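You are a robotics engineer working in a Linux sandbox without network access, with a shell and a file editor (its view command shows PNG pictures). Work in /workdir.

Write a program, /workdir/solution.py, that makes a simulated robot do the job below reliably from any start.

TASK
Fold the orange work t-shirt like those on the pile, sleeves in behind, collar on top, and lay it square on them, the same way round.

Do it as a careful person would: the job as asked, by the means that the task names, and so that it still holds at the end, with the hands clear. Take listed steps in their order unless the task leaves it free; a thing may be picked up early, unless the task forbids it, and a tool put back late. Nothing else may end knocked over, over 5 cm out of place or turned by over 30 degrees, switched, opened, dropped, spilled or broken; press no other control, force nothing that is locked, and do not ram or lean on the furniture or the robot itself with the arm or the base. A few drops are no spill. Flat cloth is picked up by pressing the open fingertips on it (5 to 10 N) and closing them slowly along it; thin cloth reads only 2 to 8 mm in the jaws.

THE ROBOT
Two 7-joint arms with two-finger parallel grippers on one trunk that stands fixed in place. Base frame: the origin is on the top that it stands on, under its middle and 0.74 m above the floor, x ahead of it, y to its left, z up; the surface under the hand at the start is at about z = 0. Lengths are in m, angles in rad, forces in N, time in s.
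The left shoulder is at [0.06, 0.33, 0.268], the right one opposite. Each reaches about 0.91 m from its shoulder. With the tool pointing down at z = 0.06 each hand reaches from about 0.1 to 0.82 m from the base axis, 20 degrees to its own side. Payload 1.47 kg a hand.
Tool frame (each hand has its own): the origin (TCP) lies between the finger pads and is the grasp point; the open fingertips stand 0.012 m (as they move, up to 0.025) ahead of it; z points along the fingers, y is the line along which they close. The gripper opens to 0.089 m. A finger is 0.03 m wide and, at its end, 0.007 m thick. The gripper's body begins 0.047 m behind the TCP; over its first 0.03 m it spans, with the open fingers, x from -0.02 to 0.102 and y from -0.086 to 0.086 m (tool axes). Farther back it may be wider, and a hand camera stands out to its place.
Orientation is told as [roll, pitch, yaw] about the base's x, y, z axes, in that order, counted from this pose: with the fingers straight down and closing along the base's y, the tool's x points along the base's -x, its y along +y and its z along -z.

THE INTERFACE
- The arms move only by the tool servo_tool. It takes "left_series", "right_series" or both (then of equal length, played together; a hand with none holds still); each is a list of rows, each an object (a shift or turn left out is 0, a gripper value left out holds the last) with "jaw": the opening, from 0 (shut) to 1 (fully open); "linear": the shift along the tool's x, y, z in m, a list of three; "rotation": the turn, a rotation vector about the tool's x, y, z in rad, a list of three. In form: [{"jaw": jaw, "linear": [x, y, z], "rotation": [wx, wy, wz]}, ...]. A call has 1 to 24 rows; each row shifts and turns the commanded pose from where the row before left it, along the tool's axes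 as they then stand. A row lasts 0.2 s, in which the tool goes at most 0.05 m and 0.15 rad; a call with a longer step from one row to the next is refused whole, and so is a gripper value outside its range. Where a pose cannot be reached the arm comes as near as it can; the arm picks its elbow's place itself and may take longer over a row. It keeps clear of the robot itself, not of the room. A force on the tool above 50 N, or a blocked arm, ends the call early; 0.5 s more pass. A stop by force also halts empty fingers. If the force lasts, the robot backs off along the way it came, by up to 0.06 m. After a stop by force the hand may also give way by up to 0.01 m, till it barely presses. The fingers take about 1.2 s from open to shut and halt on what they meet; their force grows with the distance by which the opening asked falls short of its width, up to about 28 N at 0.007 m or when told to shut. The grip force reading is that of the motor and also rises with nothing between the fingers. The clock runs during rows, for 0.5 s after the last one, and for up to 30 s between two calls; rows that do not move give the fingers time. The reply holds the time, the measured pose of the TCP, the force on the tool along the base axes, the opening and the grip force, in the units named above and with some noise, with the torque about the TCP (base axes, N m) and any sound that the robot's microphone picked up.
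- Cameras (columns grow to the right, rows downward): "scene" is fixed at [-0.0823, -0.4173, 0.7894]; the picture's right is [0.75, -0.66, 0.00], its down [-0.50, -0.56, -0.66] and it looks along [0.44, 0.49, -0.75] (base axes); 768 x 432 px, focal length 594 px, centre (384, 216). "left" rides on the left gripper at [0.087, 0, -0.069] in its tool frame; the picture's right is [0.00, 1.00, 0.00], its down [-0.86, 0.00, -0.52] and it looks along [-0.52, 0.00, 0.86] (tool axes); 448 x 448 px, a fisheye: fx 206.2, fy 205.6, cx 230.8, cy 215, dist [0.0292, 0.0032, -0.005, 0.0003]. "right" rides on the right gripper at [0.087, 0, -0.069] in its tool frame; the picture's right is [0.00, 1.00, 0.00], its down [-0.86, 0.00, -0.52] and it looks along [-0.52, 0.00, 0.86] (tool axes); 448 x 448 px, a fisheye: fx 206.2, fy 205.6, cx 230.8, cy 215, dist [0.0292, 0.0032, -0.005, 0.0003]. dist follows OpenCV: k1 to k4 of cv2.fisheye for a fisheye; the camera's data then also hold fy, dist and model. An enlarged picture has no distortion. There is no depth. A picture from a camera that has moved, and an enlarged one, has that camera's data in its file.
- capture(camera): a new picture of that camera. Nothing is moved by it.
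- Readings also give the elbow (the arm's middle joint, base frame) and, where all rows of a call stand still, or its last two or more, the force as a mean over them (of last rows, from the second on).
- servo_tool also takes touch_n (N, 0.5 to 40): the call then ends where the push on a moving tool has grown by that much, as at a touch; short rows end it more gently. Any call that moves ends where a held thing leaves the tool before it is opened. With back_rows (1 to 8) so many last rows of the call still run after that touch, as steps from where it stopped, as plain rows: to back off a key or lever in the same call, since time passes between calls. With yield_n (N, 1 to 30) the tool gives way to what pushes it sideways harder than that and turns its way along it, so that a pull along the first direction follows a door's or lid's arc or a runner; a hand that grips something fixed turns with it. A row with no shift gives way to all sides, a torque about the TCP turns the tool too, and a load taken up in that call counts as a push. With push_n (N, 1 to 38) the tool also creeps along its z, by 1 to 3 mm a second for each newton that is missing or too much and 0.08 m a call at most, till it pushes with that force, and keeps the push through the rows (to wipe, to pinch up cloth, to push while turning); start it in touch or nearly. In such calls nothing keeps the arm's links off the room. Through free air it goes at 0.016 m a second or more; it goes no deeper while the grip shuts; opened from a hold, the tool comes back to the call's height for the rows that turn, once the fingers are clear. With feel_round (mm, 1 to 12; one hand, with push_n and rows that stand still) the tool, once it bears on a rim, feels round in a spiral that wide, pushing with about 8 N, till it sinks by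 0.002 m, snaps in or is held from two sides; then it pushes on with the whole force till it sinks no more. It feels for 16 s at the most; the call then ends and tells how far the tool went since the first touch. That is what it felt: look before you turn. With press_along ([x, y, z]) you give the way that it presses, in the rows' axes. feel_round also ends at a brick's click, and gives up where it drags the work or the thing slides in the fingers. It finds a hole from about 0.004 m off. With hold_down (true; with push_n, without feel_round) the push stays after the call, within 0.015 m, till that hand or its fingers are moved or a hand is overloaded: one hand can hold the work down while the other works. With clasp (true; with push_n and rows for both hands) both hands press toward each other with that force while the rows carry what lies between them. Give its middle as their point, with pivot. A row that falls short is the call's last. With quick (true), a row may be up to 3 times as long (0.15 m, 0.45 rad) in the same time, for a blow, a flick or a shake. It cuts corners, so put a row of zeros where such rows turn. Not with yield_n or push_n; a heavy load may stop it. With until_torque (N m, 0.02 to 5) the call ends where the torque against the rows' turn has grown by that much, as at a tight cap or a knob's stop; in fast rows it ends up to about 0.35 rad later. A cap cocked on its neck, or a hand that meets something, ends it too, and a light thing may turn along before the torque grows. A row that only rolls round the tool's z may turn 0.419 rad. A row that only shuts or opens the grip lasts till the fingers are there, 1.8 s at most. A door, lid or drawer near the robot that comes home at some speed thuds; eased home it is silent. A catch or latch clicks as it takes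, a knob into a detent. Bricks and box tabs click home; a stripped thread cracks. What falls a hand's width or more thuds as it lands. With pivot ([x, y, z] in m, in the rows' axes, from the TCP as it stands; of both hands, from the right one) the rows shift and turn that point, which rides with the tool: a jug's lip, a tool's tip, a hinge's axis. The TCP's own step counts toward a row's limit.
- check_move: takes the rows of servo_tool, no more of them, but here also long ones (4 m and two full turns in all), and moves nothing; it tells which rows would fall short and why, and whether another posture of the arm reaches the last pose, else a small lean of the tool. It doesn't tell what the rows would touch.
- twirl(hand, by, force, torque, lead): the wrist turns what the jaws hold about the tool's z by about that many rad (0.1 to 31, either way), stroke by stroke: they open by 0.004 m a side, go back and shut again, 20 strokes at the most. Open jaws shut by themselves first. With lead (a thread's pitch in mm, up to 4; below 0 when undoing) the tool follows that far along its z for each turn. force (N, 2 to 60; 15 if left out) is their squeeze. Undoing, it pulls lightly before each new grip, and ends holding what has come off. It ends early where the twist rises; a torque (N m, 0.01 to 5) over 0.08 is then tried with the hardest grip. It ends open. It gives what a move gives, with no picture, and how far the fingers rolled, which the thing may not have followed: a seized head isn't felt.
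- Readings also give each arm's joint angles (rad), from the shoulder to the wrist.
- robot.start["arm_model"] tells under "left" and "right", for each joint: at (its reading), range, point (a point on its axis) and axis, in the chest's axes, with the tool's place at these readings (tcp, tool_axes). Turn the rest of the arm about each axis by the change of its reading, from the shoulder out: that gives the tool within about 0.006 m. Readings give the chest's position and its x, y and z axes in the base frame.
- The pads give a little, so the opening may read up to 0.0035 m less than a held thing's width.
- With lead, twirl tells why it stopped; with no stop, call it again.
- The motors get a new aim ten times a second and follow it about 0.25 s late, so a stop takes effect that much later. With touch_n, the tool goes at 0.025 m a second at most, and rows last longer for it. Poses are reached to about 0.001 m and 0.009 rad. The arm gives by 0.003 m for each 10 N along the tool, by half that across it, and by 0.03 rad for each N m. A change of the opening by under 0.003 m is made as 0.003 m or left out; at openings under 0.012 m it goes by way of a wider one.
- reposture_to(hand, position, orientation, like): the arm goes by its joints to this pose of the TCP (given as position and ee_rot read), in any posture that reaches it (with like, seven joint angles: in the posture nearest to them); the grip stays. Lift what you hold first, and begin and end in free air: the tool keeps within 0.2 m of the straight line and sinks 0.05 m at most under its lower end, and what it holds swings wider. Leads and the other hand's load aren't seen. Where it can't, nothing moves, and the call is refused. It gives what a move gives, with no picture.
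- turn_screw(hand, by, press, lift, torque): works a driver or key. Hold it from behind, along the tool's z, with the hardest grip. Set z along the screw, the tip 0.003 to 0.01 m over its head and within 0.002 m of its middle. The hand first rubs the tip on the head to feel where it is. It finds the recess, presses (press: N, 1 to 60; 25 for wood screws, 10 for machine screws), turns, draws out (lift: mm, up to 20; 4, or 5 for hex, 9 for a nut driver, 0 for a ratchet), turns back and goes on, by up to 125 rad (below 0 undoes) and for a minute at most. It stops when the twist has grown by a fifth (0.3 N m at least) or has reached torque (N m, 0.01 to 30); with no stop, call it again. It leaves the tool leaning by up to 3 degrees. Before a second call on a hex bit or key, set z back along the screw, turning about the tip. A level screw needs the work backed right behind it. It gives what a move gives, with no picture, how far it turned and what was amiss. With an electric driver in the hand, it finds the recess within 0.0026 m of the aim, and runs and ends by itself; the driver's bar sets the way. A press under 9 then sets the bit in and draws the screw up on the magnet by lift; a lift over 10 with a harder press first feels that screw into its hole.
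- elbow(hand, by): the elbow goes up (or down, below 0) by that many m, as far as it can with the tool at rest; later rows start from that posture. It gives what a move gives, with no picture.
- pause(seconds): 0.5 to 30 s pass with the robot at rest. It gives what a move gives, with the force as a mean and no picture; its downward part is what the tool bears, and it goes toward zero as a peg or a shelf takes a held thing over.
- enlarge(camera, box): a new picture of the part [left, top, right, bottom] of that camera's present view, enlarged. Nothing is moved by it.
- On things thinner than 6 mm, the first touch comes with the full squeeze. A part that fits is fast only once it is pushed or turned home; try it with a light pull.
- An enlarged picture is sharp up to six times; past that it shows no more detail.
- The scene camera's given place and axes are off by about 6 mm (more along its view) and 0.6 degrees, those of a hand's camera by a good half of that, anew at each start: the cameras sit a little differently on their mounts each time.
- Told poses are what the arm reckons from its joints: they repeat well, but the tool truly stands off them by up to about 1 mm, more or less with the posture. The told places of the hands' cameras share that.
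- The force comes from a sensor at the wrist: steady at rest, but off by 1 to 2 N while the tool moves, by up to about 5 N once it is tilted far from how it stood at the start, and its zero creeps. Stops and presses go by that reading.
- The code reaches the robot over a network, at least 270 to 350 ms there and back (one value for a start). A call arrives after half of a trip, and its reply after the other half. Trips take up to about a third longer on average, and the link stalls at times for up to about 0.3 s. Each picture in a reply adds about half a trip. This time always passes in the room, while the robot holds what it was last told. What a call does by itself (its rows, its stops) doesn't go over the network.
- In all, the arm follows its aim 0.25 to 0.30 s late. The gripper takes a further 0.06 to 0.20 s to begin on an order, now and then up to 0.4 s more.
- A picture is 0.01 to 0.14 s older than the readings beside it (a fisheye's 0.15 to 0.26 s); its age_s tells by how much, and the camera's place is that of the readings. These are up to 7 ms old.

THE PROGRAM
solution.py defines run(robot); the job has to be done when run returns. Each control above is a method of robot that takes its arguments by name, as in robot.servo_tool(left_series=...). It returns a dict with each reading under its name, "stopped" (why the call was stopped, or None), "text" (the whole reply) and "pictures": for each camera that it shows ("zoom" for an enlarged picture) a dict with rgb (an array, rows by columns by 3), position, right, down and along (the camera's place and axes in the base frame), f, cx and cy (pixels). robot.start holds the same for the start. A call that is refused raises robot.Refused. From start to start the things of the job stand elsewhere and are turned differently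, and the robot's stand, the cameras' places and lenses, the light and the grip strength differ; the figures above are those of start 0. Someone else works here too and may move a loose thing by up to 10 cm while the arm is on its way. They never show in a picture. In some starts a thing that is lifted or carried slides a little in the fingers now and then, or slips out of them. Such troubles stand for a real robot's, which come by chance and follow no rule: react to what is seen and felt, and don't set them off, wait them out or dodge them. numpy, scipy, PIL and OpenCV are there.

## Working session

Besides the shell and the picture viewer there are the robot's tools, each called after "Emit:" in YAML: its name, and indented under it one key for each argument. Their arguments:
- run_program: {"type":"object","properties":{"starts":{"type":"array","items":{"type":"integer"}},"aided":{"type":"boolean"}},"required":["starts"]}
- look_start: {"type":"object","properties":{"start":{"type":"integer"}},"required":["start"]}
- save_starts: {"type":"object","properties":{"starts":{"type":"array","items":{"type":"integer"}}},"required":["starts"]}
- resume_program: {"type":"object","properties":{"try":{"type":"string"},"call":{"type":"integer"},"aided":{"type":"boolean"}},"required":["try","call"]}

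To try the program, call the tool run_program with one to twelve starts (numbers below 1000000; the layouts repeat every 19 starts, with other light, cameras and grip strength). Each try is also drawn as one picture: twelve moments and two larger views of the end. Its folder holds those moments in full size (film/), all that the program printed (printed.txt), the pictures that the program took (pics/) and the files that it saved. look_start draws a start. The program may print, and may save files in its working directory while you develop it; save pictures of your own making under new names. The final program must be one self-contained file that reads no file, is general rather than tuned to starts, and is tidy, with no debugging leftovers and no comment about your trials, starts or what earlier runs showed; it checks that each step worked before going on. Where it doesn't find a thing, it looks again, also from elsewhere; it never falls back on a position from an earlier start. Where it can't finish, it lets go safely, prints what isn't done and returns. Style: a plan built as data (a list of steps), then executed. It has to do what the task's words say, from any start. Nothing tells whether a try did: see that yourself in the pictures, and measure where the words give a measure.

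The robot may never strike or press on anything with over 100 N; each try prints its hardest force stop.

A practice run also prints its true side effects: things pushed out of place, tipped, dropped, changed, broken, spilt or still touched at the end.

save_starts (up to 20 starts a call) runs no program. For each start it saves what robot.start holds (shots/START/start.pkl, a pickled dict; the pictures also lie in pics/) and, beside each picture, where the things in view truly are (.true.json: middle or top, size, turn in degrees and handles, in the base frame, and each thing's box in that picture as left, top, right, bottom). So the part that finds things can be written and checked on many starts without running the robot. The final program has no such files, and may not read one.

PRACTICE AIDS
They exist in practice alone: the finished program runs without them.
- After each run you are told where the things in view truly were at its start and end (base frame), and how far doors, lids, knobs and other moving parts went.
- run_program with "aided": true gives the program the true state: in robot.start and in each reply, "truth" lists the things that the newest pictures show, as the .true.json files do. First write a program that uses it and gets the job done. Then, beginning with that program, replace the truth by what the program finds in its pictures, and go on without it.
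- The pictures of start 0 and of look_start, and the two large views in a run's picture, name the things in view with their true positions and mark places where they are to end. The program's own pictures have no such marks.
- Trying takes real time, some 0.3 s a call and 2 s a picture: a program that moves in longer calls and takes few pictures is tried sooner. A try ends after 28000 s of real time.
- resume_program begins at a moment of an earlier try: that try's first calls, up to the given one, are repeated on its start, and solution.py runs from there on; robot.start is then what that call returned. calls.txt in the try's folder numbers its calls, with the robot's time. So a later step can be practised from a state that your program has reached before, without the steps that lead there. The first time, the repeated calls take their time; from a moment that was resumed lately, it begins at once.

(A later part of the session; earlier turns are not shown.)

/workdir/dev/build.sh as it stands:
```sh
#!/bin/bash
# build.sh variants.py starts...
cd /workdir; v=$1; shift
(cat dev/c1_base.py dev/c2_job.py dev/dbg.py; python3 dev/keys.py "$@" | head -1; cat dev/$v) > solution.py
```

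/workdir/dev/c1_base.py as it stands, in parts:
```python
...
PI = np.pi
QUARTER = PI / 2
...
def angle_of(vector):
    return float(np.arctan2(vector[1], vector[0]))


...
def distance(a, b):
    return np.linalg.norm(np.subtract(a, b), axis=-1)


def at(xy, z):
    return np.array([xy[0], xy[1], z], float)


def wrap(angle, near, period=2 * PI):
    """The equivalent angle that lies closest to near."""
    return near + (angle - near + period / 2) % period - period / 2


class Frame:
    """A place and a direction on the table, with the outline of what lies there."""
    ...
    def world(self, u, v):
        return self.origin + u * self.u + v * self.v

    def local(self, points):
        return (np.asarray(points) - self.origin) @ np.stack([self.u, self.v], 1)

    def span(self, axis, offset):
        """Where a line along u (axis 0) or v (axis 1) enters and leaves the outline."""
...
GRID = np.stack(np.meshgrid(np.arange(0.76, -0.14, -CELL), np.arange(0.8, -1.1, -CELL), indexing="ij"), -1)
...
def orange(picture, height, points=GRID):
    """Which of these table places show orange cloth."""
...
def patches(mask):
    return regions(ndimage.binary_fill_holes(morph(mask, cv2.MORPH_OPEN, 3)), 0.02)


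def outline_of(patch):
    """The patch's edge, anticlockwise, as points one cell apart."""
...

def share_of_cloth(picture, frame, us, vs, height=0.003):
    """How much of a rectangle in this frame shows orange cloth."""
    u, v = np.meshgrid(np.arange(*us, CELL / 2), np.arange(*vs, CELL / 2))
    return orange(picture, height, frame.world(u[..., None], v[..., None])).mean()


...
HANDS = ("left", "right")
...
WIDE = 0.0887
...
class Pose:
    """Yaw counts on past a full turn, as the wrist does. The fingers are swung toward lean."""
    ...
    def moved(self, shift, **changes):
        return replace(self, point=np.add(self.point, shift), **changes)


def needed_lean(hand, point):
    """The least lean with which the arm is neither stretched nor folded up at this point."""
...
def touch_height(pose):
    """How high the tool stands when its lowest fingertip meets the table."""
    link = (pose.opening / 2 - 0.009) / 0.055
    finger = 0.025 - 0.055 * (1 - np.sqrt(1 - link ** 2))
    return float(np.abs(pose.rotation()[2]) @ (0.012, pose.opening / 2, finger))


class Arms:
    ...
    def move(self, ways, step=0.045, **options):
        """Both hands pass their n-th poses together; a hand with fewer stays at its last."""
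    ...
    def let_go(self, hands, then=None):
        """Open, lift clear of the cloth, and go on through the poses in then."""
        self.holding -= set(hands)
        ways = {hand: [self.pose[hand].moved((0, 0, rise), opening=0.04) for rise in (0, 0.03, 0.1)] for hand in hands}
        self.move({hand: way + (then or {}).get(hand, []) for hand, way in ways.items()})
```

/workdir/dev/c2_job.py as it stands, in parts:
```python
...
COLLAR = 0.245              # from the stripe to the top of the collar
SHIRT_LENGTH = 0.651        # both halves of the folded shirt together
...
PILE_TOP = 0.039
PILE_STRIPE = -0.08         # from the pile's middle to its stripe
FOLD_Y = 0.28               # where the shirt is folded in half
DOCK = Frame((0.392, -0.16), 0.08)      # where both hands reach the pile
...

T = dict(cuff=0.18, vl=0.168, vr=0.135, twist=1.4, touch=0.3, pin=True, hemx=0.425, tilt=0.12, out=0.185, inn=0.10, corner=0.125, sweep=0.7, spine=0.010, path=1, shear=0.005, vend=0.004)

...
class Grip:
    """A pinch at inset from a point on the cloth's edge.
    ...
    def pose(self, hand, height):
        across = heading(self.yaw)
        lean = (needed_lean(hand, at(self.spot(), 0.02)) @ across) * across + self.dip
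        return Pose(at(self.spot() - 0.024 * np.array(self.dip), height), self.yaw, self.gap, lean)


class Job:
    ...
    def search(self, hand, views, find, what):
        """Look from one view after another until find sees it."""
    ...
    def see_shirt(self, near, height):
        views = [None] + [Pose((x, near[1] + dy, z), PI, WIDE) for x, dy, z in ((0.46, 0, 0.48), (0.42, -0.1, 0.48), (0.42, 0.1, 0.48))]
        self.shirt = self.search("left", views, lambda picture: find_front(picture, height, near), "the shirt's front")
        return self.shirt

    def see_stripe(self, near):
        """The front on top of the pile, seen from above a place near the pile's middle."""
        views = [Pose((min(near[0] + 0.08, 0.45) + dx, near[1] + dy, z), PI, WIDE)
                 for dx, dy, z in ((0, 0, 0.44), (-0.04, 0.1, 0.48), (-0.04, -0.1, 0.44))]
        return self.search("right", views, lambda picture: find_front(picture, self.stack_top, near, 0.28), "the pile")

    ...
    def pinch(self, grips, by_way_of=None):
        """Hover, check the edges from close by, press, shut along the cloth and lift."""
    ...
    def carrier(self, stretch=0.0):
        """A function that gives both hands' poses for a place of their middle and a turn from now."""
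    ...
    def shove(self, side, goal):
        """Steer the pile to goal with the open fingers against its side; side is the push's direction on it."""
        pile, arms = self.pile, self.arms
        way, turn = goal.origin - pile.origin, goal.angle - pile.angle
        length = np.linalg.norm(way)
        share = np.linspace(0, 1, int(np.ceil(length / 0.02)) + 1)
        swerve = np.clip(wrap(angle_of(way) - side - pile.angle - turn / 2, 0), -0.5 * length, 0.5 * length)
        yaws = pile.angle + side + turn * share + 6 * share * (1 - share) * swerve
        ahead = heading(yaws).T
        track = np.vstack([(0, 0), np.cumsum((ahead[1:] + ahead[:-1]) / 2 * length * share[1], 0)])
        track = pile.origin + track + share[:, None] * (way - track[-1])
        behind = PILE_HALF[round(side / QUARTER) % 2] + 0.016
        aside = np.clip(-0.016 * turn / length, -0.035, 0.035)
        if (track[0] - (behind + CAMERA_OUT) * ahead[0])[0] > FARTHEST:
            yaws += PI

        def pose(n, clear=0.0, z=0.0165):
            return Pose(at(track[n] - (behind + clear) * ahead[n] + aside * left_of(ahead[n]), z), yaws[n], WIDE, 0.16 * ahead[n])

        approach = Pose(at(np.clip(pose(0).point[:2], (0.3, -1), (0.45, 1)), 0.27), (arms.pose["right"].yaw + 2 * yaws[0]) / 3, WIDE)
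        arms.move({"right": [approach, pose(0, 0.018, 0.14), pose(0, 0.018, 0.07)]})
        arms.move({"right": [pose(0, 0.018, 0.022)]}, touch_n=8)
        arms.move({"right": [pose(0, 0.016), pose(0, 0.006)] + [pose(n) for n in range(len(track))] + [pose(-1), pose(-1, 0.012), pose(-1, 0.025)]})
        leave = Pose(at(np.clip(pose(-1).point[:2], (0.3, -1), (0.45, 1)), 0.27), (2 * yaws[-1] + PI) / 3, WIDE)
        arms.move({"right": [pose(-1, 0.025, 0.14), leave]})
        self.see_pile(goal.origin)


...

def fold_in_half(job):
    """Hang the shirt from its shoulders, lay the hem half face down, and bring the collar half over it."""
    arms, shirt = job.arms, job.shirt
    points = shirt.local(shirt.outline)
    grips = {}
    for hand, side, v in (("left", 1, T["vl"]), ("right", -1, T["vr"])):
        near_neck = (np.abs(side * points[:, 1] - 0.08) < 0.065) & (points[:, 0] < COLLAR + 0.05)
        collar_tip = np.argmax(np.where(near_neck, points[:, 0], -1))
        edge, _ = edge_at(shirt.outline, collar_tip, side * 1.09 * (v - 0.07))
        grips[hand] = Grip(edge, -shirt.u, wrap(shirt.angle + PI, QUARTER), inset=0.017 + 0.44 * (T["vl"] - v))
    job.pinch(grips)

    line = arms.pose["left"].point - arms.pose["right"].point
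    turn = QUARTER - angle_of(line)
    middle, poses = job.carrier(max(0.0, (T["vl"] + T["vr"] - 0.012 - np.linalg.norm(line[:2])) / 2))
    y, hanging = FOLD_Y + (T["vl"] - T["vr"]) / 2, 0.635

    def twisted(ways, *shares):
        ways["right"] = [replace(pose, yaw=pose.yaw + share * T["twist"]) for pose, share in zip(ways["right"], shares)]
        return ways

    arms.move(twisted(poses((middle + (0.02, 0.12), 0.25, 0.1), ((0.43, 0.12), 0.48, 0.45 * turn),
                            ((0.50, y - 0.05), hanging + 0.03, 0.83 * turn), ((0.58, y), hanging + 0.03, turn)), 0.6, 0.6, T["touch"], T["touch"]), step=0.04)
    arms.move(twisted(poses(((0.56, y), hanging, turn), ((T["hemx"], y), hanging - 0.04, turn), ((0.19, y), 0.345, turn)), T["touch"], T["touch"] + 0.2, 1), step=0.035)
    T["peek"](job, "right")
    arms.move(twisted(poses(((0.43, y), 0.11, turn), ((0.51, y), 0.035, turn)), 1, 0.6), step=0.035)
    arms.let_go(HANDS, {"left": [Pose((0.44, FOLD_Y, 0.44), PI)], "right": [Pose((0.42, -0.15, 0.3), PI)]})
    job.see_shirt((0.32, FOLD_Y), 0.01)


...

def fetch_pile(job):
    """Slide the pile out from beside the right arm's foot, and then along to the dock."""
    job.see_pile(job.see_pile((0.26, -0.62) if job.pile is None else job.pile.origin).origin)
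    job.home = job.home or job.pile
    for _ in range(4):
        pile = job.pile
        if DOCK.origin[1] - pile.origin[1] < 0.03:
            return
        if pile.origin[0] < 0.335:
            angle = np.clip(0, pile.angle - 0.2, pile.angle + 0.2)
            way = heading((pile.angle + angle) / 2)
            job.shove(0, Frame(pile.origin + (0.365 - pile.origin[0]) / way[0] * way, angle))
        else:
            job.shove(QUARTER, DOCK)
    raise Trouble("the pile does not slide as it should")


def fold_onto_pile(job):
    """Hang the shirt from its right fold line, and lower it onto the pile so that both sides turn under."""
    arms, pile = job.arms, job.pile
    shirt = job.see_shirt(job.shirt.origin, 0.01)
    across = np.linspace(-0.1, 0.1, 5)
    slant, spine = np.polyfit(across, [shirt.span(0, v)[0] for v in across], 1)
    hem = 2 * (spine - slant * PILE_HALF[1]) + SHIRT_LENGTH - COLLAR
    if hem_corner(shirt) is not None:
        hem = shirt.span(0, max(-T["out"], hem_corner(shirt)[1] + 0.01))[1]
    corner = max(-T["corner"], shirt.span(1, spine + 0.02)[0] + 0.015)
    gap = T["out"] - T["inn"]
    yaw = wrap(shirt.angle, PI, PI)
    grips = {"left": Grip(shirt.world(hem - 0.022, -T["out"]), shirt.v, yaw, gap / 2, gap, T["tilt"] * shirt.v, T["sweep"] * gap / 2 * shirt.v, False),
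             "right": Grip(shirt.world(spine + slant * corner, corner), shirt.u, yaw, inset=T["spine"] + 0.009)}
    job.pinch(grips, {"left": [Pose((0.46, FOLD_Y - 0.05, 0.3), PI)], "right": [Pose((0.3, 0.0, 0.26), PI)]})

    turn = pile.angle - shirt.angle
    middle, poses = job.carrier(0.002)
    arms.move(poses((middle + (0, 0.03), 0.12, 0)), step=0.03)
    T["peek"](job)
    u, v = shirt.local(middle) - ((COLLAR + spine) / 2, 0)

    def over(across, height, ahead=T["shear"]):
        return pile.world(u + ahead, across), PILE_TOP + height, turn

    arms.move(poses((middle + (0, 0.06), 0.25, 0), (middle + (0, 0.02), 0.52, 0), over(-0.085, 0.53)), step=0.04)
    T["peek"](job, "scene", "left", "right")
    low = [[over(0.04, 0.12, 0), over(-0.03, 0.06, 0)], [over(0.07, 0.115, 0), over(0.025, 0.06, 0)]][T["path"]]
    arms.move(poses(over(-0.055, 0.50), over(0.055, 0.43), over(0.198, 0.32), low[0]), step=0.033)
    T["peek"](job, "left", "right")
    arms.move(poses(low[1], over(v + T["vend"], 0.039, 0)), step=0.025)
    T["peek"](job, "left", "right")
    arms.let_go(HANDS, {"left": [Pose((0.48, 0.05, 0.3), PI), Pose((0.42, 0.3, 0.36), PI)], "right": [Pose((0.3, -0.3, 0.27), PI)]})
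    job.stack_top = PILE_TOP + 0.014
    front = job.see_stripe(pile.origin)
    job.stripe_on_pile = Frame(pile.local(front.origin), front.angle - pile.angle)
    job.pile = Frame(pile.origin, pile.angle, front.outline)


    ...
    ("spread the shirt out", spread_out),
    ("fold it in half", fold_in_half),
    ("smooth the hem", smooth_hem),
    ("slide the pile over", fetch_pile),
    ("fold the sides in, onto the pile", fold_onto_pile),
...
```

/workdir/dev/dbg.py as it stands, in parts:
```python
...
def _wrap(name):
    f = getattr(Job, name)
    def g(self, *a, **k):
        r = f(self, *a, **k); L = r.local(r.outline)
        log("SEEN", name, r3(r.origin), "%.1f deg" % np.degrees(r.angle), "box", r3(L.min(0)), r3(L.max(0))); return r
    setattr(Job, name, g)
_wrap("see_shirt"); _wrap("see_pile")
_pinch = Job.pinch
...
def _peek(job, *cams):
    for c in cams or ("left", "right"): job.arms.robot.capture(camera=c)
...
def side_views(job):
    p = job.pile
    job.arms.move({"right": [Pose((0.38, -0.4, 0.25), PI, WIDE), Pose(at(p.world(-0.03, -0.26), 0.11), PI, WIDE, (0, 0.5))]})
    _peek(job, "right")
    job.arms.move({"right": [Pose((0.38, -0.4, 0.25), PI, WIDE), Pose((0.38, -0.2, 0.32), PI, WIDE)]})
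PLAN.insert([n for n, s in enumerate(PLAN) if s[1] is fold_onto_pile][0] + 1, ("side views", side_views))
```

View /workdir/runs/018_start0/film.png

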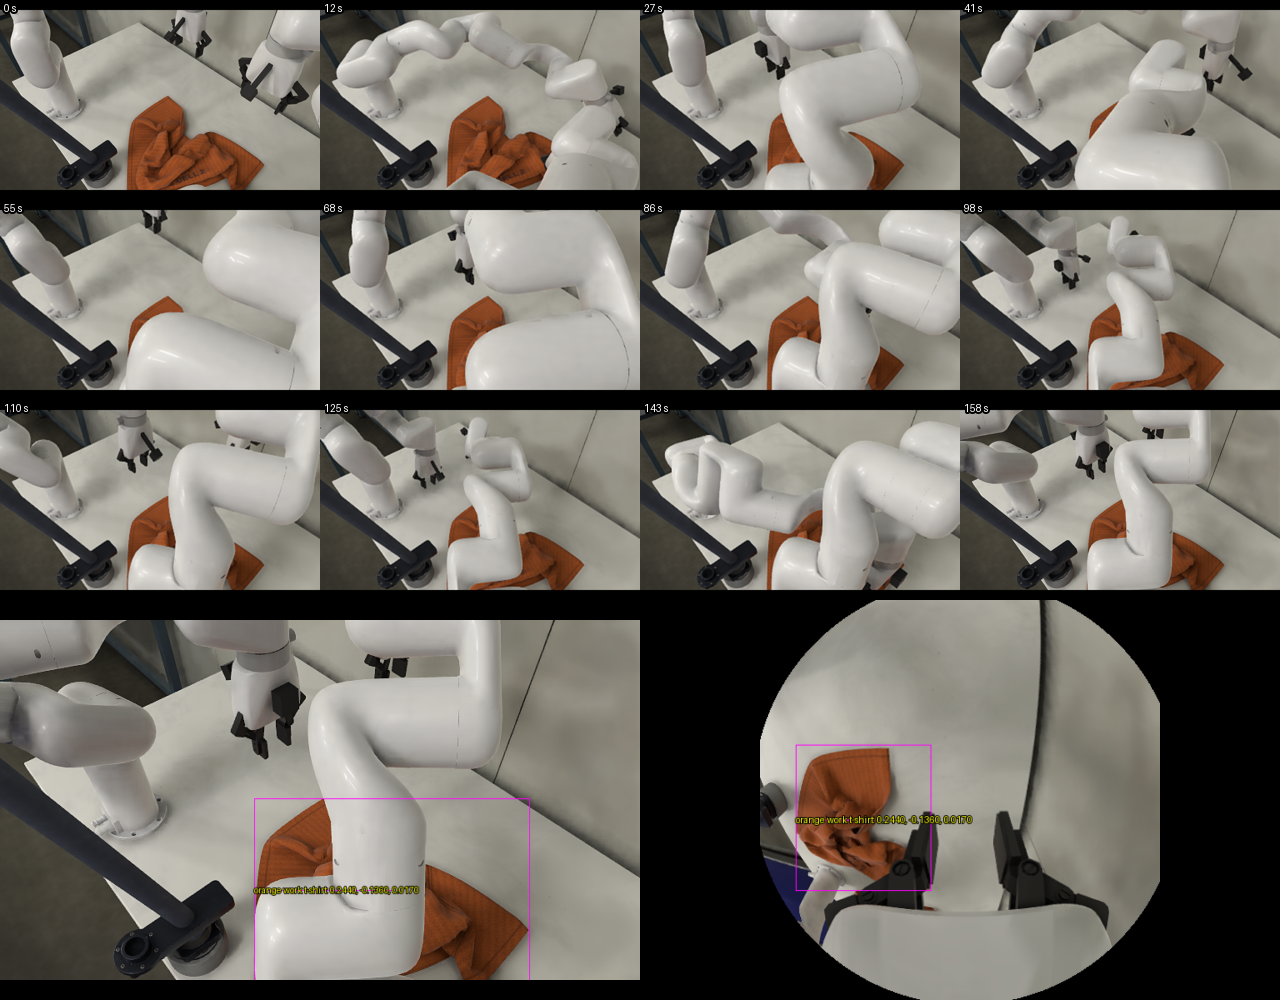

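```bash
cd /workdir; grep -A2 -E "=====|y -0.34|y 0.33 z 0.03|y -0.20" runs/018_start0/printed.txt | cut -c1-150 | grep -v "^--" | grep -vE "home" | head -70
```

```text
===== far left 3.14 3.14
     left [0.4193, 0.2002, 0.3013] lean [ 0. -0.] elbow [0.0117, 0.3311, 0.5619] [0.18, -0.34, 0.14, 2.17, 0.05, 1.3, 0.31]
y -0.20 z 0.16 ok []
     left [0.5459, -0.1996, 0.161] lean [ 0.12 -0.13] elbow [0.2479, 0.1611, 0.4259] [0.68, 0.84, 0.26, 1.07, -0.23, 1.08, 0.94]
     right [0.2598, -0.2002, 0.1589] lean [0. 0.] elbow [-0.069, -0.4469, 0.509] [0.7, -0.8, -0.13, 2.89, -0.1, 1.05, 0.66]
y -0.34 z 0.11 ok []
     left [0.5466, -0.3395, 0.1111] lean [ 0.35 -0.48] elbow [0.244, 0.1108, 0.351] [0.83, 1.12, 0.22, 0.91, -0.29, 0.55, 1.08]
     right [0.2606, -0.3391, 0.1091] lean [-0.14  0.01] elbow [-0.094, -0.4191, 0.507] [0.38, -0.79, -0.49, 2.97, -0.38, 1.08, 0.26]
y 0.33 z 0.03 ok []
     left [0.5443, 0.3247, 0.0304] lean [ 0. -0.] elbow [0.2159, 0.332, 0.521] [-0.03, 0.38, 0.04, 2.19, -0.02, 0.58, 0.03]
     right [0.2601, 0.324, 0.0286] lean [0. 0.] elbow [0.1639, -0.0752, 0.3809] [1.14, 1.01, 0.23, 1.11, -0.22, 1.05, 1.37]
===== far left 1.57 1.57
     left [0.4204, 0.1998, 0.3002] lean [ 0. -0.] elbow [0.014, 0.3299, 0.5621] [0.18, -0.33, 0.15, 2.16, 0.05, 1.31, 0.3]
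y -0.20 z 0.16 ok []
     left [0.5468, -0.2001, 0.1616] lean [ 0.12 -0.13] elbow [0.246, 0.1591, 0.4249] [0.7, 0.84, 0.24, 1.06, -0.2, 1.08, -0.65]
     right [0.2602, -0.1998, 0.1592] lean [0. 0.] elbow [-0.1049, -0.3899, 0.5079] [0.4, -0.81, 0.18, 2.89, 0.15, 1.05, 2.02]
y -0.34 z 0.11 ok []
     left [0.5462, -0.3398, 0.1105] lean [ 0.35 -0.48] elbow [0.2431, 0.11, 0.3499] [0.84, 1.12, 0.2, 0.9, -0.27, 0.56, -0.5]
     right [0.2597, -0.3397, 0.1087] lean [-0.14  0.01] elbow [-0.095, -0.3531, 0.521] [0.09, -0.73, -0.16, 2.98, -0.12, 1.02, 1.61]
y 0.33 z 0.03 ok []
     left [0.5445, 0.3249, 0.0306] lean [ 0. -0.] elbow [0.2161, 0.3341, 0.5221] [-0.04, 0.38, 0.06, 2.19, -0.04, 0.58, -1.53]
     right [0.2604, 0.3254, 0.0295] lean [0. 0.] elbow [0.1832, -0.0801, 0.3729] [1.04, 1.04, 0.42, 1.09, -0.41, 1.09, 3.03]
===== far left 4.71 4.71
     left [0.4206, 0.2, 0.3007] lean [ 0. -0.] elbow [0.0121, 0.325, 0.5619] [0.11, -0.33, 0.2, 2.16, 0.07, 1.31, 0.28]
y -0.20 z 0.16 ok []
     left [0.5464, -0.2006, 0.1605] lean [ 0.12 -0.13] elbow [0.253, 0.1641, 0.422] [0.64, 0.86, 0.34, 1.06, -0.29, 1.09, 2.53]
     right [0.2604, -0.1999, 0.1585] lean [0. 0.] elbow [-0.063, -0.4559, 0.5081] [0.75, -0.81, -0.17, 2.89, -0.15, 1.05, -0.87]
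y -0.34 z 0.11 ok []
     left [0.546, -0.3399, 0.1107] lean [ 0.35 -0.48] elbow [0.2472, 0.1128, 0.3489] [0.81, 1.13, 0.26, 0.9, -0.35, 0.56, 2.67]
     right [0.2598, -0.34, 0.1077] lean [-0.14  0.01] elbow [-0.0939, -0.4279, 0.5032] [0.42, -0.81, -0.54, 2.97, -0.41, 1.08, -1.3]
y 0.33 z 0.03 ok []
     left [0.5452, 0.3244, 0.0299] lean [ 0. -0.] elbow [0.217, 0.3441, 0.5199] [-0.14, 0.38, 0.15, 2.18, -0.1, 0.58, 1.65]
     right [0.2599, 0.3227, 0.0275] lean [0. 0.] elbow [0.157, -0.0731, 0.383] [1.18, 1.0, 0.16, 1.12, -0.16, 1.04, -0.22]
===== far right 3.14 3.14
     left [0.4194, 0.2001, 0.2995] lean [ 0. -0.] elbow [0.0099, 0.3211, 0.561] [0.06, -0.34, 0.24, 2.17, 0.08, 1.31, 0.27]
y -0.20 z 0.16 ok []
     right [0.5452, -0.2027, 0.1583] lean [0. 0.] elbow [0.159, -0.297, 0.5469] [0.4, 0.18, -0.15, 2.03, 0.03, 0.93, 0.23]
     left [0.2606, -0.2009, 0.1594] lean [ 0. -0.] elbow [0.1942, 0.206, 0.503] [0.53, 0.53, 0.82, 1.72, -0.42, 1.09, 1.49]
y -0.34 z 0.11 ok []
     right [0.5452, -0.34, 0.1071] lean [ 0. -0.] elbow [0.174, -0.3181, 0.543] [0.21, 0.22, -0.24, 2.15, 0.07, 0.78, -0.08]
     left [0.2614, -0.3412, 0.1103] lean [ 0.02 -0.07] elbow [0.1932, 0.0949, 0.3931] [0.94, 0.99, 0.64, 1.04, -0.56, 1.19, 1.52]
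y 0.33 z 0.03 TROUBLE stopped in row 4 (right hand): the force on the tool passed its limit at 50 N (the readings are from after the stop); the comman
     right [0.5451, 0.3144, 0.0351] lean [0.29 0.4 ] elbow [0.236, -0.0981, 0.3319] [0.92, 1.18, 0.01, 0.95, -0.0, 0.52, 0.92]
     left [0.259, 0.3171, 0.0346] lean [-0.15 -0.  ] elbow [-0.0069, 0.3179, 0.5579] [-0.06, -0.4, 0.16, 3.06, 0.13, 0.63, -0.03]
===== far right 4.71 1.57
     left [0.4188, 0.2003, 0.3] lean [ 0. -0.] elbow [0.006, 0.3109, 0.5601] [-0.04, -0.35, 0.32, 2.17, 0.11, 1.31, 0.24]
y -0.20 z 0.16 ok []
     right [0.5454, -0.1985, 0.1584] lean [0. 0.] elbow [0.1591, -0.2931, 0.5458] [0.45, 0.19, -0.2, 2.02, 0.05, 0.93, -1.35]
     left [0.26, -0.1989, 0.1592] lean [ 0. -0.] elbow [0.171, 0.2021, 0.513] [0.67, 0.46, 0.63, 1.74, -0.31, 1.05, -0.16]
y -0.34 z 0.11 ok []
     right [0.5444, -0.3395, 0.1081] lean [ 0. -0.] elbow [0.173, -0.3112, 0.5431] [0.33, 0.22, -0.36, 2.15, 0.12, 0.78, -1.68]
     left [0.2597, -0.3392, 0.1085] lean [ 0.02 -0.07] elbow [0.182, 0.0931, 0.401] [1.0, 0.95, 0.52, 1.07, -0.46, 1.16, -0.09]
y 0.33 z 0.03 ok []
     right [0.545, 0.3264, 0.0346] lean [0.32 0.43] elbow [0.2309, -0.092, 0.321] [0.95, 1.21, -0.03, 0.91, 0.06, 0.49, -0.66]
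     left [0.2598, 0.3256, 0.0305] lean [-0.14  0.  ] elbow [-0.0001, 0.3381, 0.5599] [0.08, -0.38, -0.07, 3.07, -0.04, 0.6, -1.52]
===== far right 4.71 4.71
     left [0.4191, 0.2002, 0.2986] lean [ 0. -0.] elbow [0.0028, 0.2949, 0.5582] [-0.2, -0.37, 0.46, 2.17, 0.17, 1.32, 0.19]
y -0.20 z 0.16 ok []
     right [0.5448, -0.1998, 0.1579] lean [0. 0.] elbow [0.1558, -0.2848, 0.5459] [0.62, 0.2, -0.38, 2.03, 0.1, 0.93, -1.38]
     left [0.2593, -0.2001, 0.1584] lean [ 0. -0.] elbow [-0.0379, 0.104, 0.4348] [-0.95, -0.93, 1.77, 1.67, 0.93, 1.35, 2.22]
y -0.34 z 0.11 ok []
     right [0.546, -0.3383, 0.1079] lean [ 0. -0.] elbow [0.1738, -0.3002, 0.541] [0.48, 0.24, -0.51, 2.14, 0.17, 0.79, -1.71]
     left [0.2595, -0.3395, 0.108] lean [ 0.02 -0.07] elbow [0.042, 0.046, 0.3547] [-1.34, -1.2, 1.98, 1.03, 1.06, 1.37, 2.46]
y 0.33 z 0.03 ok []
     right [0.5454, 0.3268, 0.0344] lean [0.32 0.43] elbow [0.2219, -0.0849, 0.3179] [1.02, 1.23, -0.16, 0.89, 0.25, 0.51, -0.76]
     left [0.2602, 0.3253, 0.0292] lean [-0.14  0.  ] elbow [-0.0021, 0.2589, 0.55] [-0.49, -0.44, 0.69, 3.05, 0.5, 0.64, 1.26]
```

```bash
cd /workdir; python3 - <<'EOF'
s=open('dev/c2_job.py').read()
a=s.index("def fold_in_half(job):"); b=s.index("def fetch_pile(job):")
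new='''def turn_over(job):
    """Hang the shirt from its far fold line and draw it out face down, with that side folded onto its back."""
    arms, shirt = job.arms, job.shirt
    hem, shoulder = shirt.span(0, T["side"])
    yaw = wrap(shirt.angle + PI, QUARTER)
    job.pinch({"left": Grip(shirt.world(hem, T["side"]), shirt.u, yaw),
               "right": Grip(shirt.world(shoulder, T["side"]), -shirt.u, yaw)},
              {"left": [Pose((0.46, 0.3, 0.3), 2.2)], "right": [Pose((0.36, -0.22, 0.2), QUARTER)]})
    turn = -QUARTER - shirt.angle
    middle, poses = job.carrier(T["taut"])
    y = T["hem_y"] - (shoulder - hem) / 2
    arms.move(poses(((0.40, middle[1]), 0.2, turn), ((0.33, y), 0.42, turn), ((0.36, y), 0.58, turn)))
    T["peek"](job, "scene")
    far = {hand: [replace(way[0], lean=needed_lean(hand, way[0].point) + (0.3, 0))] for hand, way in poses(((0.595, y), 0.42, turn)).items()}
    ahead, down = poses(((0.50, y), 0.51, turn)), poses(((T["near"], y), 0.03, turn))
    arms.move({hand: ahead[hand] + far[hand] + down[hand] for hand in HANDS}, step=0.035)
    arms.let_go(HANDS, {"left": [Pose((0.45, 0.2, 0.30), 2.3), Pose((0.44, y - 0.03, 0.44), PI)],
                        "right": [Pose((0.3, -0.42, 0.18), QUARTER)]})
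    job.see_back((0.42, y))


def fold_in_half(job):
    """Take the face-down shirt by its shoulders and bring the collar half over the hem half."""
    arms, shirt = job.arms, job.shirt
    far, near = HANDS if T["far"] == "left" else HANDS[::-1]
    collar = shirt.local(shirt.outline)[:, 0].max()
    yaw = wrap(shirt.angle + (PI if T["close"] == "v" else QUARTER), 2.3, PI)
    places = {near: T["vn"], far: T["vf"]}
    grips = {hand: Grip(shirt.world(shirt.span(0, v)[1], v), -shirt.u, yaw, T["inset"]) for hand, v in places.items()}
    job.pinch(grips, {far: [Pose((0.52, arms.pose[far].point[1], 0.26), yaw)], near: [Pose((0.28, arms.pose[near].point[1], 0.26), yaw)]})
    T["peek"](job)
    hem = np.mean([shirt.span(0, v)[0] for v in (0.08, 0.15, 0.22, 0.29)])
    drag = max(0.0, shirt.world(hem, 0.15)[1] - HEM_Y)
    middle, poses = job.carrier(0.003)
    u, v = shirt.local(middle)
    start, end = u + drag, hem + drag - (2 * T["length"] - SHIRT_LENGTH) + (collar - u) - T["more"]

    def stations(*shares):
        return poses(*[(shirt.world(start + share * (end - start), v), z, 0) for share, z in shares])

    if drag > 0.01:
        arms.move(stations((0, 0.055)), step=0.03)
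    ways = stations((0.1, 0.1), (0.4, T["apex"]), (0.6, T["apex"]), (0.93, 0.075), (1, 0.035), (1 - T["back"], 0))
    for hand, way in ways.items():
        way[-1] = replace(way[-1], lean=needed_lean(hand, way[-1].point + (0, 0, 0.03)), opening=0.04)
        way[-1] = way[-1].moved((0, 0, touch_height(way[-1]) + 0.008), opening=None)
    arms.move(ways, step=0.035)
    T["peek"](job)
    clear = {far: [Pose((0.52, 0.3 if far == "left" else 0.0, 0.26), yaw)], near: [Pose((0.28, 0.3 if near == "left" else 0.0, 0.22), yaw)]}
    arms.let_go(HANDS, {"left": clear["left"] + [Pose((0.44, 0.17, 0.44), PI)], "right": clear["right"] + [Pose((0.42, -0.25, 0.3), PI)]})
    job.see_shirt((0.38, 0.12), 0.012)


'''
s=s[:a]+new+s[b:]
a=s.index("def fold_onto_pile(job):"); b=s.index("    job.stack_top = PILE_TOP + 0.014")
new='''def fold_onto_pile(job):
    """Hang the shirt from its folded side, and lower it onto the pile so that the other side turns under."""
    arms, pile = job.arms, job.pile
    shirt = job.see_shirt(job.shirt.origin, 0.012)
    across = np.linspace(-0.1, 0.1, 5)
    slant, spine = np.polyfit(across, [shirt.span(0, v)[0] for v in across], 1)
    corner = spine + slant * 0.12
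    hem = 2 * corner + SHIRT_LENGTH - COLLAR
    yaw, gap = wrap(shirt.angle, 3 * QUARTER, PI), T["gap"]
    grips = {hand: Grip(shirt.world(u, shirt.span(1, u + clear)[1]), -shirt.v, yaw, gap / 2 - T["outside"], gap, seen=False)
             for hand, u, clear in (("left", hem - 0.025, 0), ("right", corner + 0.02, 0.01))}
    job.pinch(grips, {"left": [Pose((0.36, 0.26, 0.3), 4.0)], "right": [Pose((0.3, -0.1, 0.26), 4.0)]})

    turn = pile.angle - shirt.angle
    middle, poses = job.carrier(0.002)
    arms.move(poses((middle + (0.04, 0), 0.12, 0)), step=0.03)
    T["peek"](job)
    u, v = shirt.local(middle) - ((COLLAR + spine) / 2, 0)

    def over(across, height, ahead=0.0):
        return pile.world(u + ahead, across), PILE_TOP + height, turn

    arms.move(poses((middle + (0.1, 0), 0.25, 0), (middle + (0.12, -0.02), 0.5, 0.2 * turn), over(0.085, 0.52)), step=0.04)
    T["peek"](job, "scene", "left", "right")
    drop = T["drop"]
    arms.move(poses(over(0.055, 0.50 - drop), over(-0.055, 0.43 - drop), over(-0.198, 0.32 - drop), over(-0.06, 0.17)), step=0.033)
    arms.move(poses(over(0.06, 0.07), over(v + T["vend"], 0.028)), step=0.025)
    T["peek"](job, "left", "right")
    arms.let_go(HANDS, {"left": [Pose((0.48, 0.1, 0.3), PI), Pose((0.42, 0.3, 0.36), PI)], "right": [Pose((0.3, -0.2, 0.27), PI)]})
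'''
s=s[:a]+new+s[b:]
s=s.replace('''    def see_stripe(self, near):''','''    def see_back(self, near):
        views = [None] + [Pose((x, near[1] + dy, 0.48), PI, WIDE) for x, dy in ((0.46, 0), (0.42, -0.1), (0.42, 0.1))]
        self.shirt = self.search("left", views, lambda picture: find_back(picture, near), "the shirt's back")
        return self.shirt

    def see_stripe(self, near):''')
s=s.replace('''    ("fold it in half", fold_in_half),
    ("smooth the hem", smooth_hem),
''','''    ("turn it over and fold one side in", turn_over),
    ("fold it in half", fold_in_half),
''')
s=s.replace("FOLD_Y = 0.28               # where the shirt is folded in half","HEM_Y = 0.30                # where the hem lies when the shirt is folded in half")
s=s.replace("yaws += PI","yaws -= PI")
a=s.index("T = dict("); b=s.index("\n",a)
s=s[:a]+'T = dict(cuff=0.18, side=0.15, taut=0.004, hem_y=0.42, near=0.245, far="left", close="v", vn=0.025, vf=0.30, inset=0.017, length=0.362, more=0.0, apex=0.26, back=0.0, gap=0.05, outside=0.006, drop=0.01, vend=0.0)'+s[b:]
open('dev/c3_job.py','w').write(s)
s=open('dev/c1_base.py').read()
s=s.replace('''def share_of_cloth(''','''def find_back(picture, near):
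    """The face-down shirt nearest to a place, as a frame on the middle of its folded edge."""
    cloths = [patch for patch in patches(orange(picture, 0.005)) if distance(GRID[patch].mean(0), near) < 0.2]
    if not cloths:
        return None
    patch = max(cloths, key=np.sum)
    lengthways = angle_of(np.linalg.eigh(np.cov(GRID[patch].T))[1][:, 1])
    rough = Frame(GRID[patch].mean(0), wrap(lengthways, -QUARTER, PI), outline_of(patch))
    along = np.linspace(-0.24, 0.24, 13)
    slant, edge = np.polyfit(along, [rough.span(1, u)[0] for u in along], 1)
    return Frame(rough.world(0, edge), rough.angle + slant, rough.outline)


def share_of_cloth(''')
open('dev/c1_base.py','w').write(s)
s=open('dev/dbg.py').read()
s=s.replace('_wrap("see_shirt"); _wrap("see_pile")','_wrap("see_shirt"); _wrap("see_pile"); _wrap("see_back")')
s=s.replace("Pose((0.38, -0.4, 0.25), PI, WIDE), Pose(at(p.world(-0.03, -0.26), 0.11), PI, WIDE, (0, 0.5))]})\n    _peek(job, \"right\")","Pose((0.38, -0.4, 0.25), PI, WIDE), Pose(at(p.world(-0.03, -0.26), 0.11), PI, WIDE, (0, 0.5))],\n                   \"left\": [Pose((0.38, 0.2, 0.25), PI, WIDE), Pose(at(p.world(-0.03, 0.26), 0.11), PI, WIDE, (0, -0.5))]})\n    _peek(job)")
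s=s.replace('Pose((0.38, -0.2, 0.32), PI, WIDE)]})','Pose((0.38, -0.2, 0.32), PI, WIDE)], "left": [Pose((0.42, 0.3, 0.36), PI)]})')
open('dev/dbg.py','w').write(s)
EOF
sed -i 's/c2_job.py/c3_job.py/' dev/build.sh
cat > dev/v19.py <<'EOF'
R = dict(far="right", hem_y=0.30)
VARIANTS = [
 dict(),
 dict(back=0.025),
 dict(close="u", inset=0.014, vf=0.29),
 dict(close="u", inset=0.008, vf=0.29, vn=0.02),
 dict(**R),
 dict(close="u", inset=0.014, vf=0.29, **R),
 dict(apex=0.2, gap=0.04),
 dict(apex=0.3, taut=0.008, gap=0.06),
 dict(close="u", inset=0.014, vf=0.27, apex=0.2, back=0.02),
 dict(side=0.16, vf=0.27, outside=0.0),
 dict(close="u", inset=0.02, vf=0.29, side=0.16, outside=0.012),
 dict(inset=0.012, back=0.04, more=0.01, taut=0.008),
]
EOF
dev/build.sh v19.py 4 5 8 10 11 13 7 18 2 9 3 17; cat dev/mock2.py; cat dev/mock.py
```

```text
import sys,os,pickle,glob,time,importlib.util,numpy as np
sys.path.insert(0,'/workdir/dev'); os.chdir('/workdir/tmp')
import kin, vis
from scipy.spatial.transform import Rotation as Rot
class Refused(Exception): pass
class Mock:
    Refused=Refused
    def __init__(s,n,pics):
        s.start=pickle.load(open('/workdir/shots/%d/start.pkl'%n,'rb')); s.r=dict(s.start); s.pics=list(pics); s.t=0
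        s.P={h:(np.array(s.r[h+'_position']),Rot.from_euler('xyz',s.r[h+'_ee_rot']).as_matrix()@kin.DOWN) for h in ('left','right')}; s.calls=0; s.trace=[]
    def reply(s):
        r=dict(s.r); r['time']=s.t; r['text']=''; r['stopped']=None; r.pop('truth',None)
        for h,(p,R) in s.P.items(): r[h+'_position']=p.round(4).tolist(); r[h+'_ee_rot']=Rot.from_matrix(R@kin.DOWN).as_euler('xyz').tolist()
        return r
    def servo_tool(s,left_series=None,right_series=None,**kw):
        n=0
        if left_series and right_series: assert len(left_series)==len(right_series)
        for i in range(len(left_series or right_series)):
          for h,rows in (('left',left_series),('right',right_series)):
            if not rows: continue
            assert 1<=len(rows)<=24; n=len(rows); w=rows[i]
            p,R=s.P[h]; l=np.array(w.get('linear',(0,0,0))); v=np.array(w.get('rotation',(0,0,0)))
            assert np.linalg.norm(l)<=0.05 and np.linalg.norm(v)<=0.15,(l,v)
            s.P[h]=(p+R@l,R@Rot.from_rotvec(v).as_matrix())
            if 'jaw' in w:
                assert 0<=w['jaw']<=1
                s.r[h+'_width']=max(w['jaw']*0.0887,0.0035); s.r[h+'_grip_force']=28 if w['jaw']==0 else 0
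          s.trace.append((s.calls,dict(s.P)))
        s.t+=0.2*n+0.85; s.calls+=1; return s.reply()
    def capture(s,camera):
        r=s.reply(); s.t+=0.5
        import inspect
        if camera=='scene' or any(f.function=='_peek' for f in inspect.stack()): r['pictures']={camera:s.start['pictures'][camera]}; return r
        r['pictures']={camera:vis.load(s.pics.pop(0))}
        return r
    def pause(s,**k): return s.reply()
def solution():
    sp=importlib.util.spec_from_file_location('sol','/workdir/solution.py'); m=importlib.util.module_from_spec(sp); sys.modules['sol']=m; sp.loader.exec_module(m); return m
def reach(m,start,verbose=True):
    arms={h:kin.Arm(h,start) for h in ('left','right')}; q={h:np.array(start[h+'_joint angles']) for h in arms}; bad={}
    for c,P in m.trace:
        for h,(p,R) in P.items():
            q[h],e=arms[h].ik(p,R,q[h])
            far=max((p+R@np.array(o))[0] for o in [(0.125,0,-0.07),(0,0.086,-0.06),(0,-0.086,-0.06),(0.102,0.03,-0.05),(0.102,-0.03,-0.05)])
            if e>0.003 or far>0.648 or abs(q[h][6])>5.9: bad.setdefault((c,h),[]).append((p.round(2).tolist(),round(e,3),round(far,3),round(q[h][6],1)))
    for k,v in bad.items(): print('  REACH',k,len(v),max(v,key=lambda t:t[1]+t[2]))
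if __name__=='__main__':
    n=int(sys.argv[1]); d='/workdir/runs/014_start%d/pics/'%n
    L=sorted(glob.glob(d+'*_left.png'))[1:]; R=sorted(glob.glob(d+'*_right.png'))[1:]
    seq=[L[0],L[0],L[1],L[2],L[3],L[3],L[3],L[5],R[0],R[0],R[2],R[3],L[5],L[5]]+R[4:]+R[-1:]*6
    m=Mock(n,seq); sol=solution()
    if len(sys.argv)>2: sol.KEYS={(0,0,0,0):int(sys.argv[2])}
    else: sol.KEYS={(0,0,0,0):0}
    t=time.process_time(); sol.run(m); print('calls',m.calls,'time',m.t,'cpu',time.process_time()-t); reach(m,m.start)
import sys,os,pickle,importlib.util,numpy as np
sys.path.insert(0,'/workdir/dev'); os.chdir('/workdir/tmp')
import kin, vis
from scipy.spatial.transform import Rotation as Rot
class Mock:
    def __init__(s,n,pics,truths=None):
        s.start=pickle.load(open('/workdir/shots/%d/start.pkl'%n,'rb')); s.r=dict(s.start); s.pics=list(pics); s.truths=truths or []; s.t=0
        s.P={h:(np.array(s.r[h+'_position']),Rot.from_euler('xyz',s.r[h+'_ee_rot']).as_matrix()@kin.DOWN) for h in ('left','right')}; s.calls=0; s.trace=[]
    def reply(s):
        r=dict(s.r); r['time']=s.t; r['text']=''; r['stopped']=None
        for h,(p,R) in s.P.items(): r[h+'_position']=p.round(4).tolist(); r[h+'_ee_rot']=Rot.from_matrix(R@kin.DOWN).as_euler('xyz').tolist()
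        return r
    def servo_tool(s,left_series=None,right_series=None,**kw):
        n=0
        if left_series and right_series: assert len(left_series)==len(right_series)
        for i in range(len(left_series or right_series)):
          for h,rows in (('left',left_series),('right',right_series)):
            if not rows: continue
            assert 1<=len(rows)<=24; n=len(rows); w=rows[i]
            p,R=s.P[h]; l=np.array(w.get('linear',(0,0,0))); v=np.array(w.get('rotation',(0,0,0)))
            assert np.linalg.norm(l)<=0.05 and (np.linalg.norm(v)<=0.15 or (np.hypot(v[0],v[1])<1e-6 and np.linalg.norm(l)<1e-6 and abs(v[2])<0.419)),(l,v)
            s.P[h]=(p+R@l,R@Rot.from_rotvec(v).as_matrix())
            if 'jaw' in w: s.r[h+'_width']=max(w['jaw']*0.0887,0.0035); s.r[h+'_grip_force']=28 if w['jaw']==0 else 0
          s.trace.append(dict(s.P))
        s.t+=0.2*n+0.85; s.calls+=1; return s.reply()
    def capture(s,camera):
        r=s.reply(); s.t+=0.5
        if camera=='scene' or not s.pics: r['pictures']={camera:s.start['pictures'][camera]}; return r
        f,t=s.pics.pop(0); r['pictures']={camera:vis.load('/workdir/runs/'+f+'.png')}
        if t: r['truth']=[dict(own_corners=t,neck=0,lies_open=0,top_z=0)]
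        return r
    def enlarge(s,**k): return s.reply()
    def pause(s,**k): return s.reply()
def solution():
    sp=importlib.util.spec_from_file_location('sol','/workdir/solution.py'); m=importlib.util.module_from_spec(sp); sp.loader.exec_module(m); return m
```

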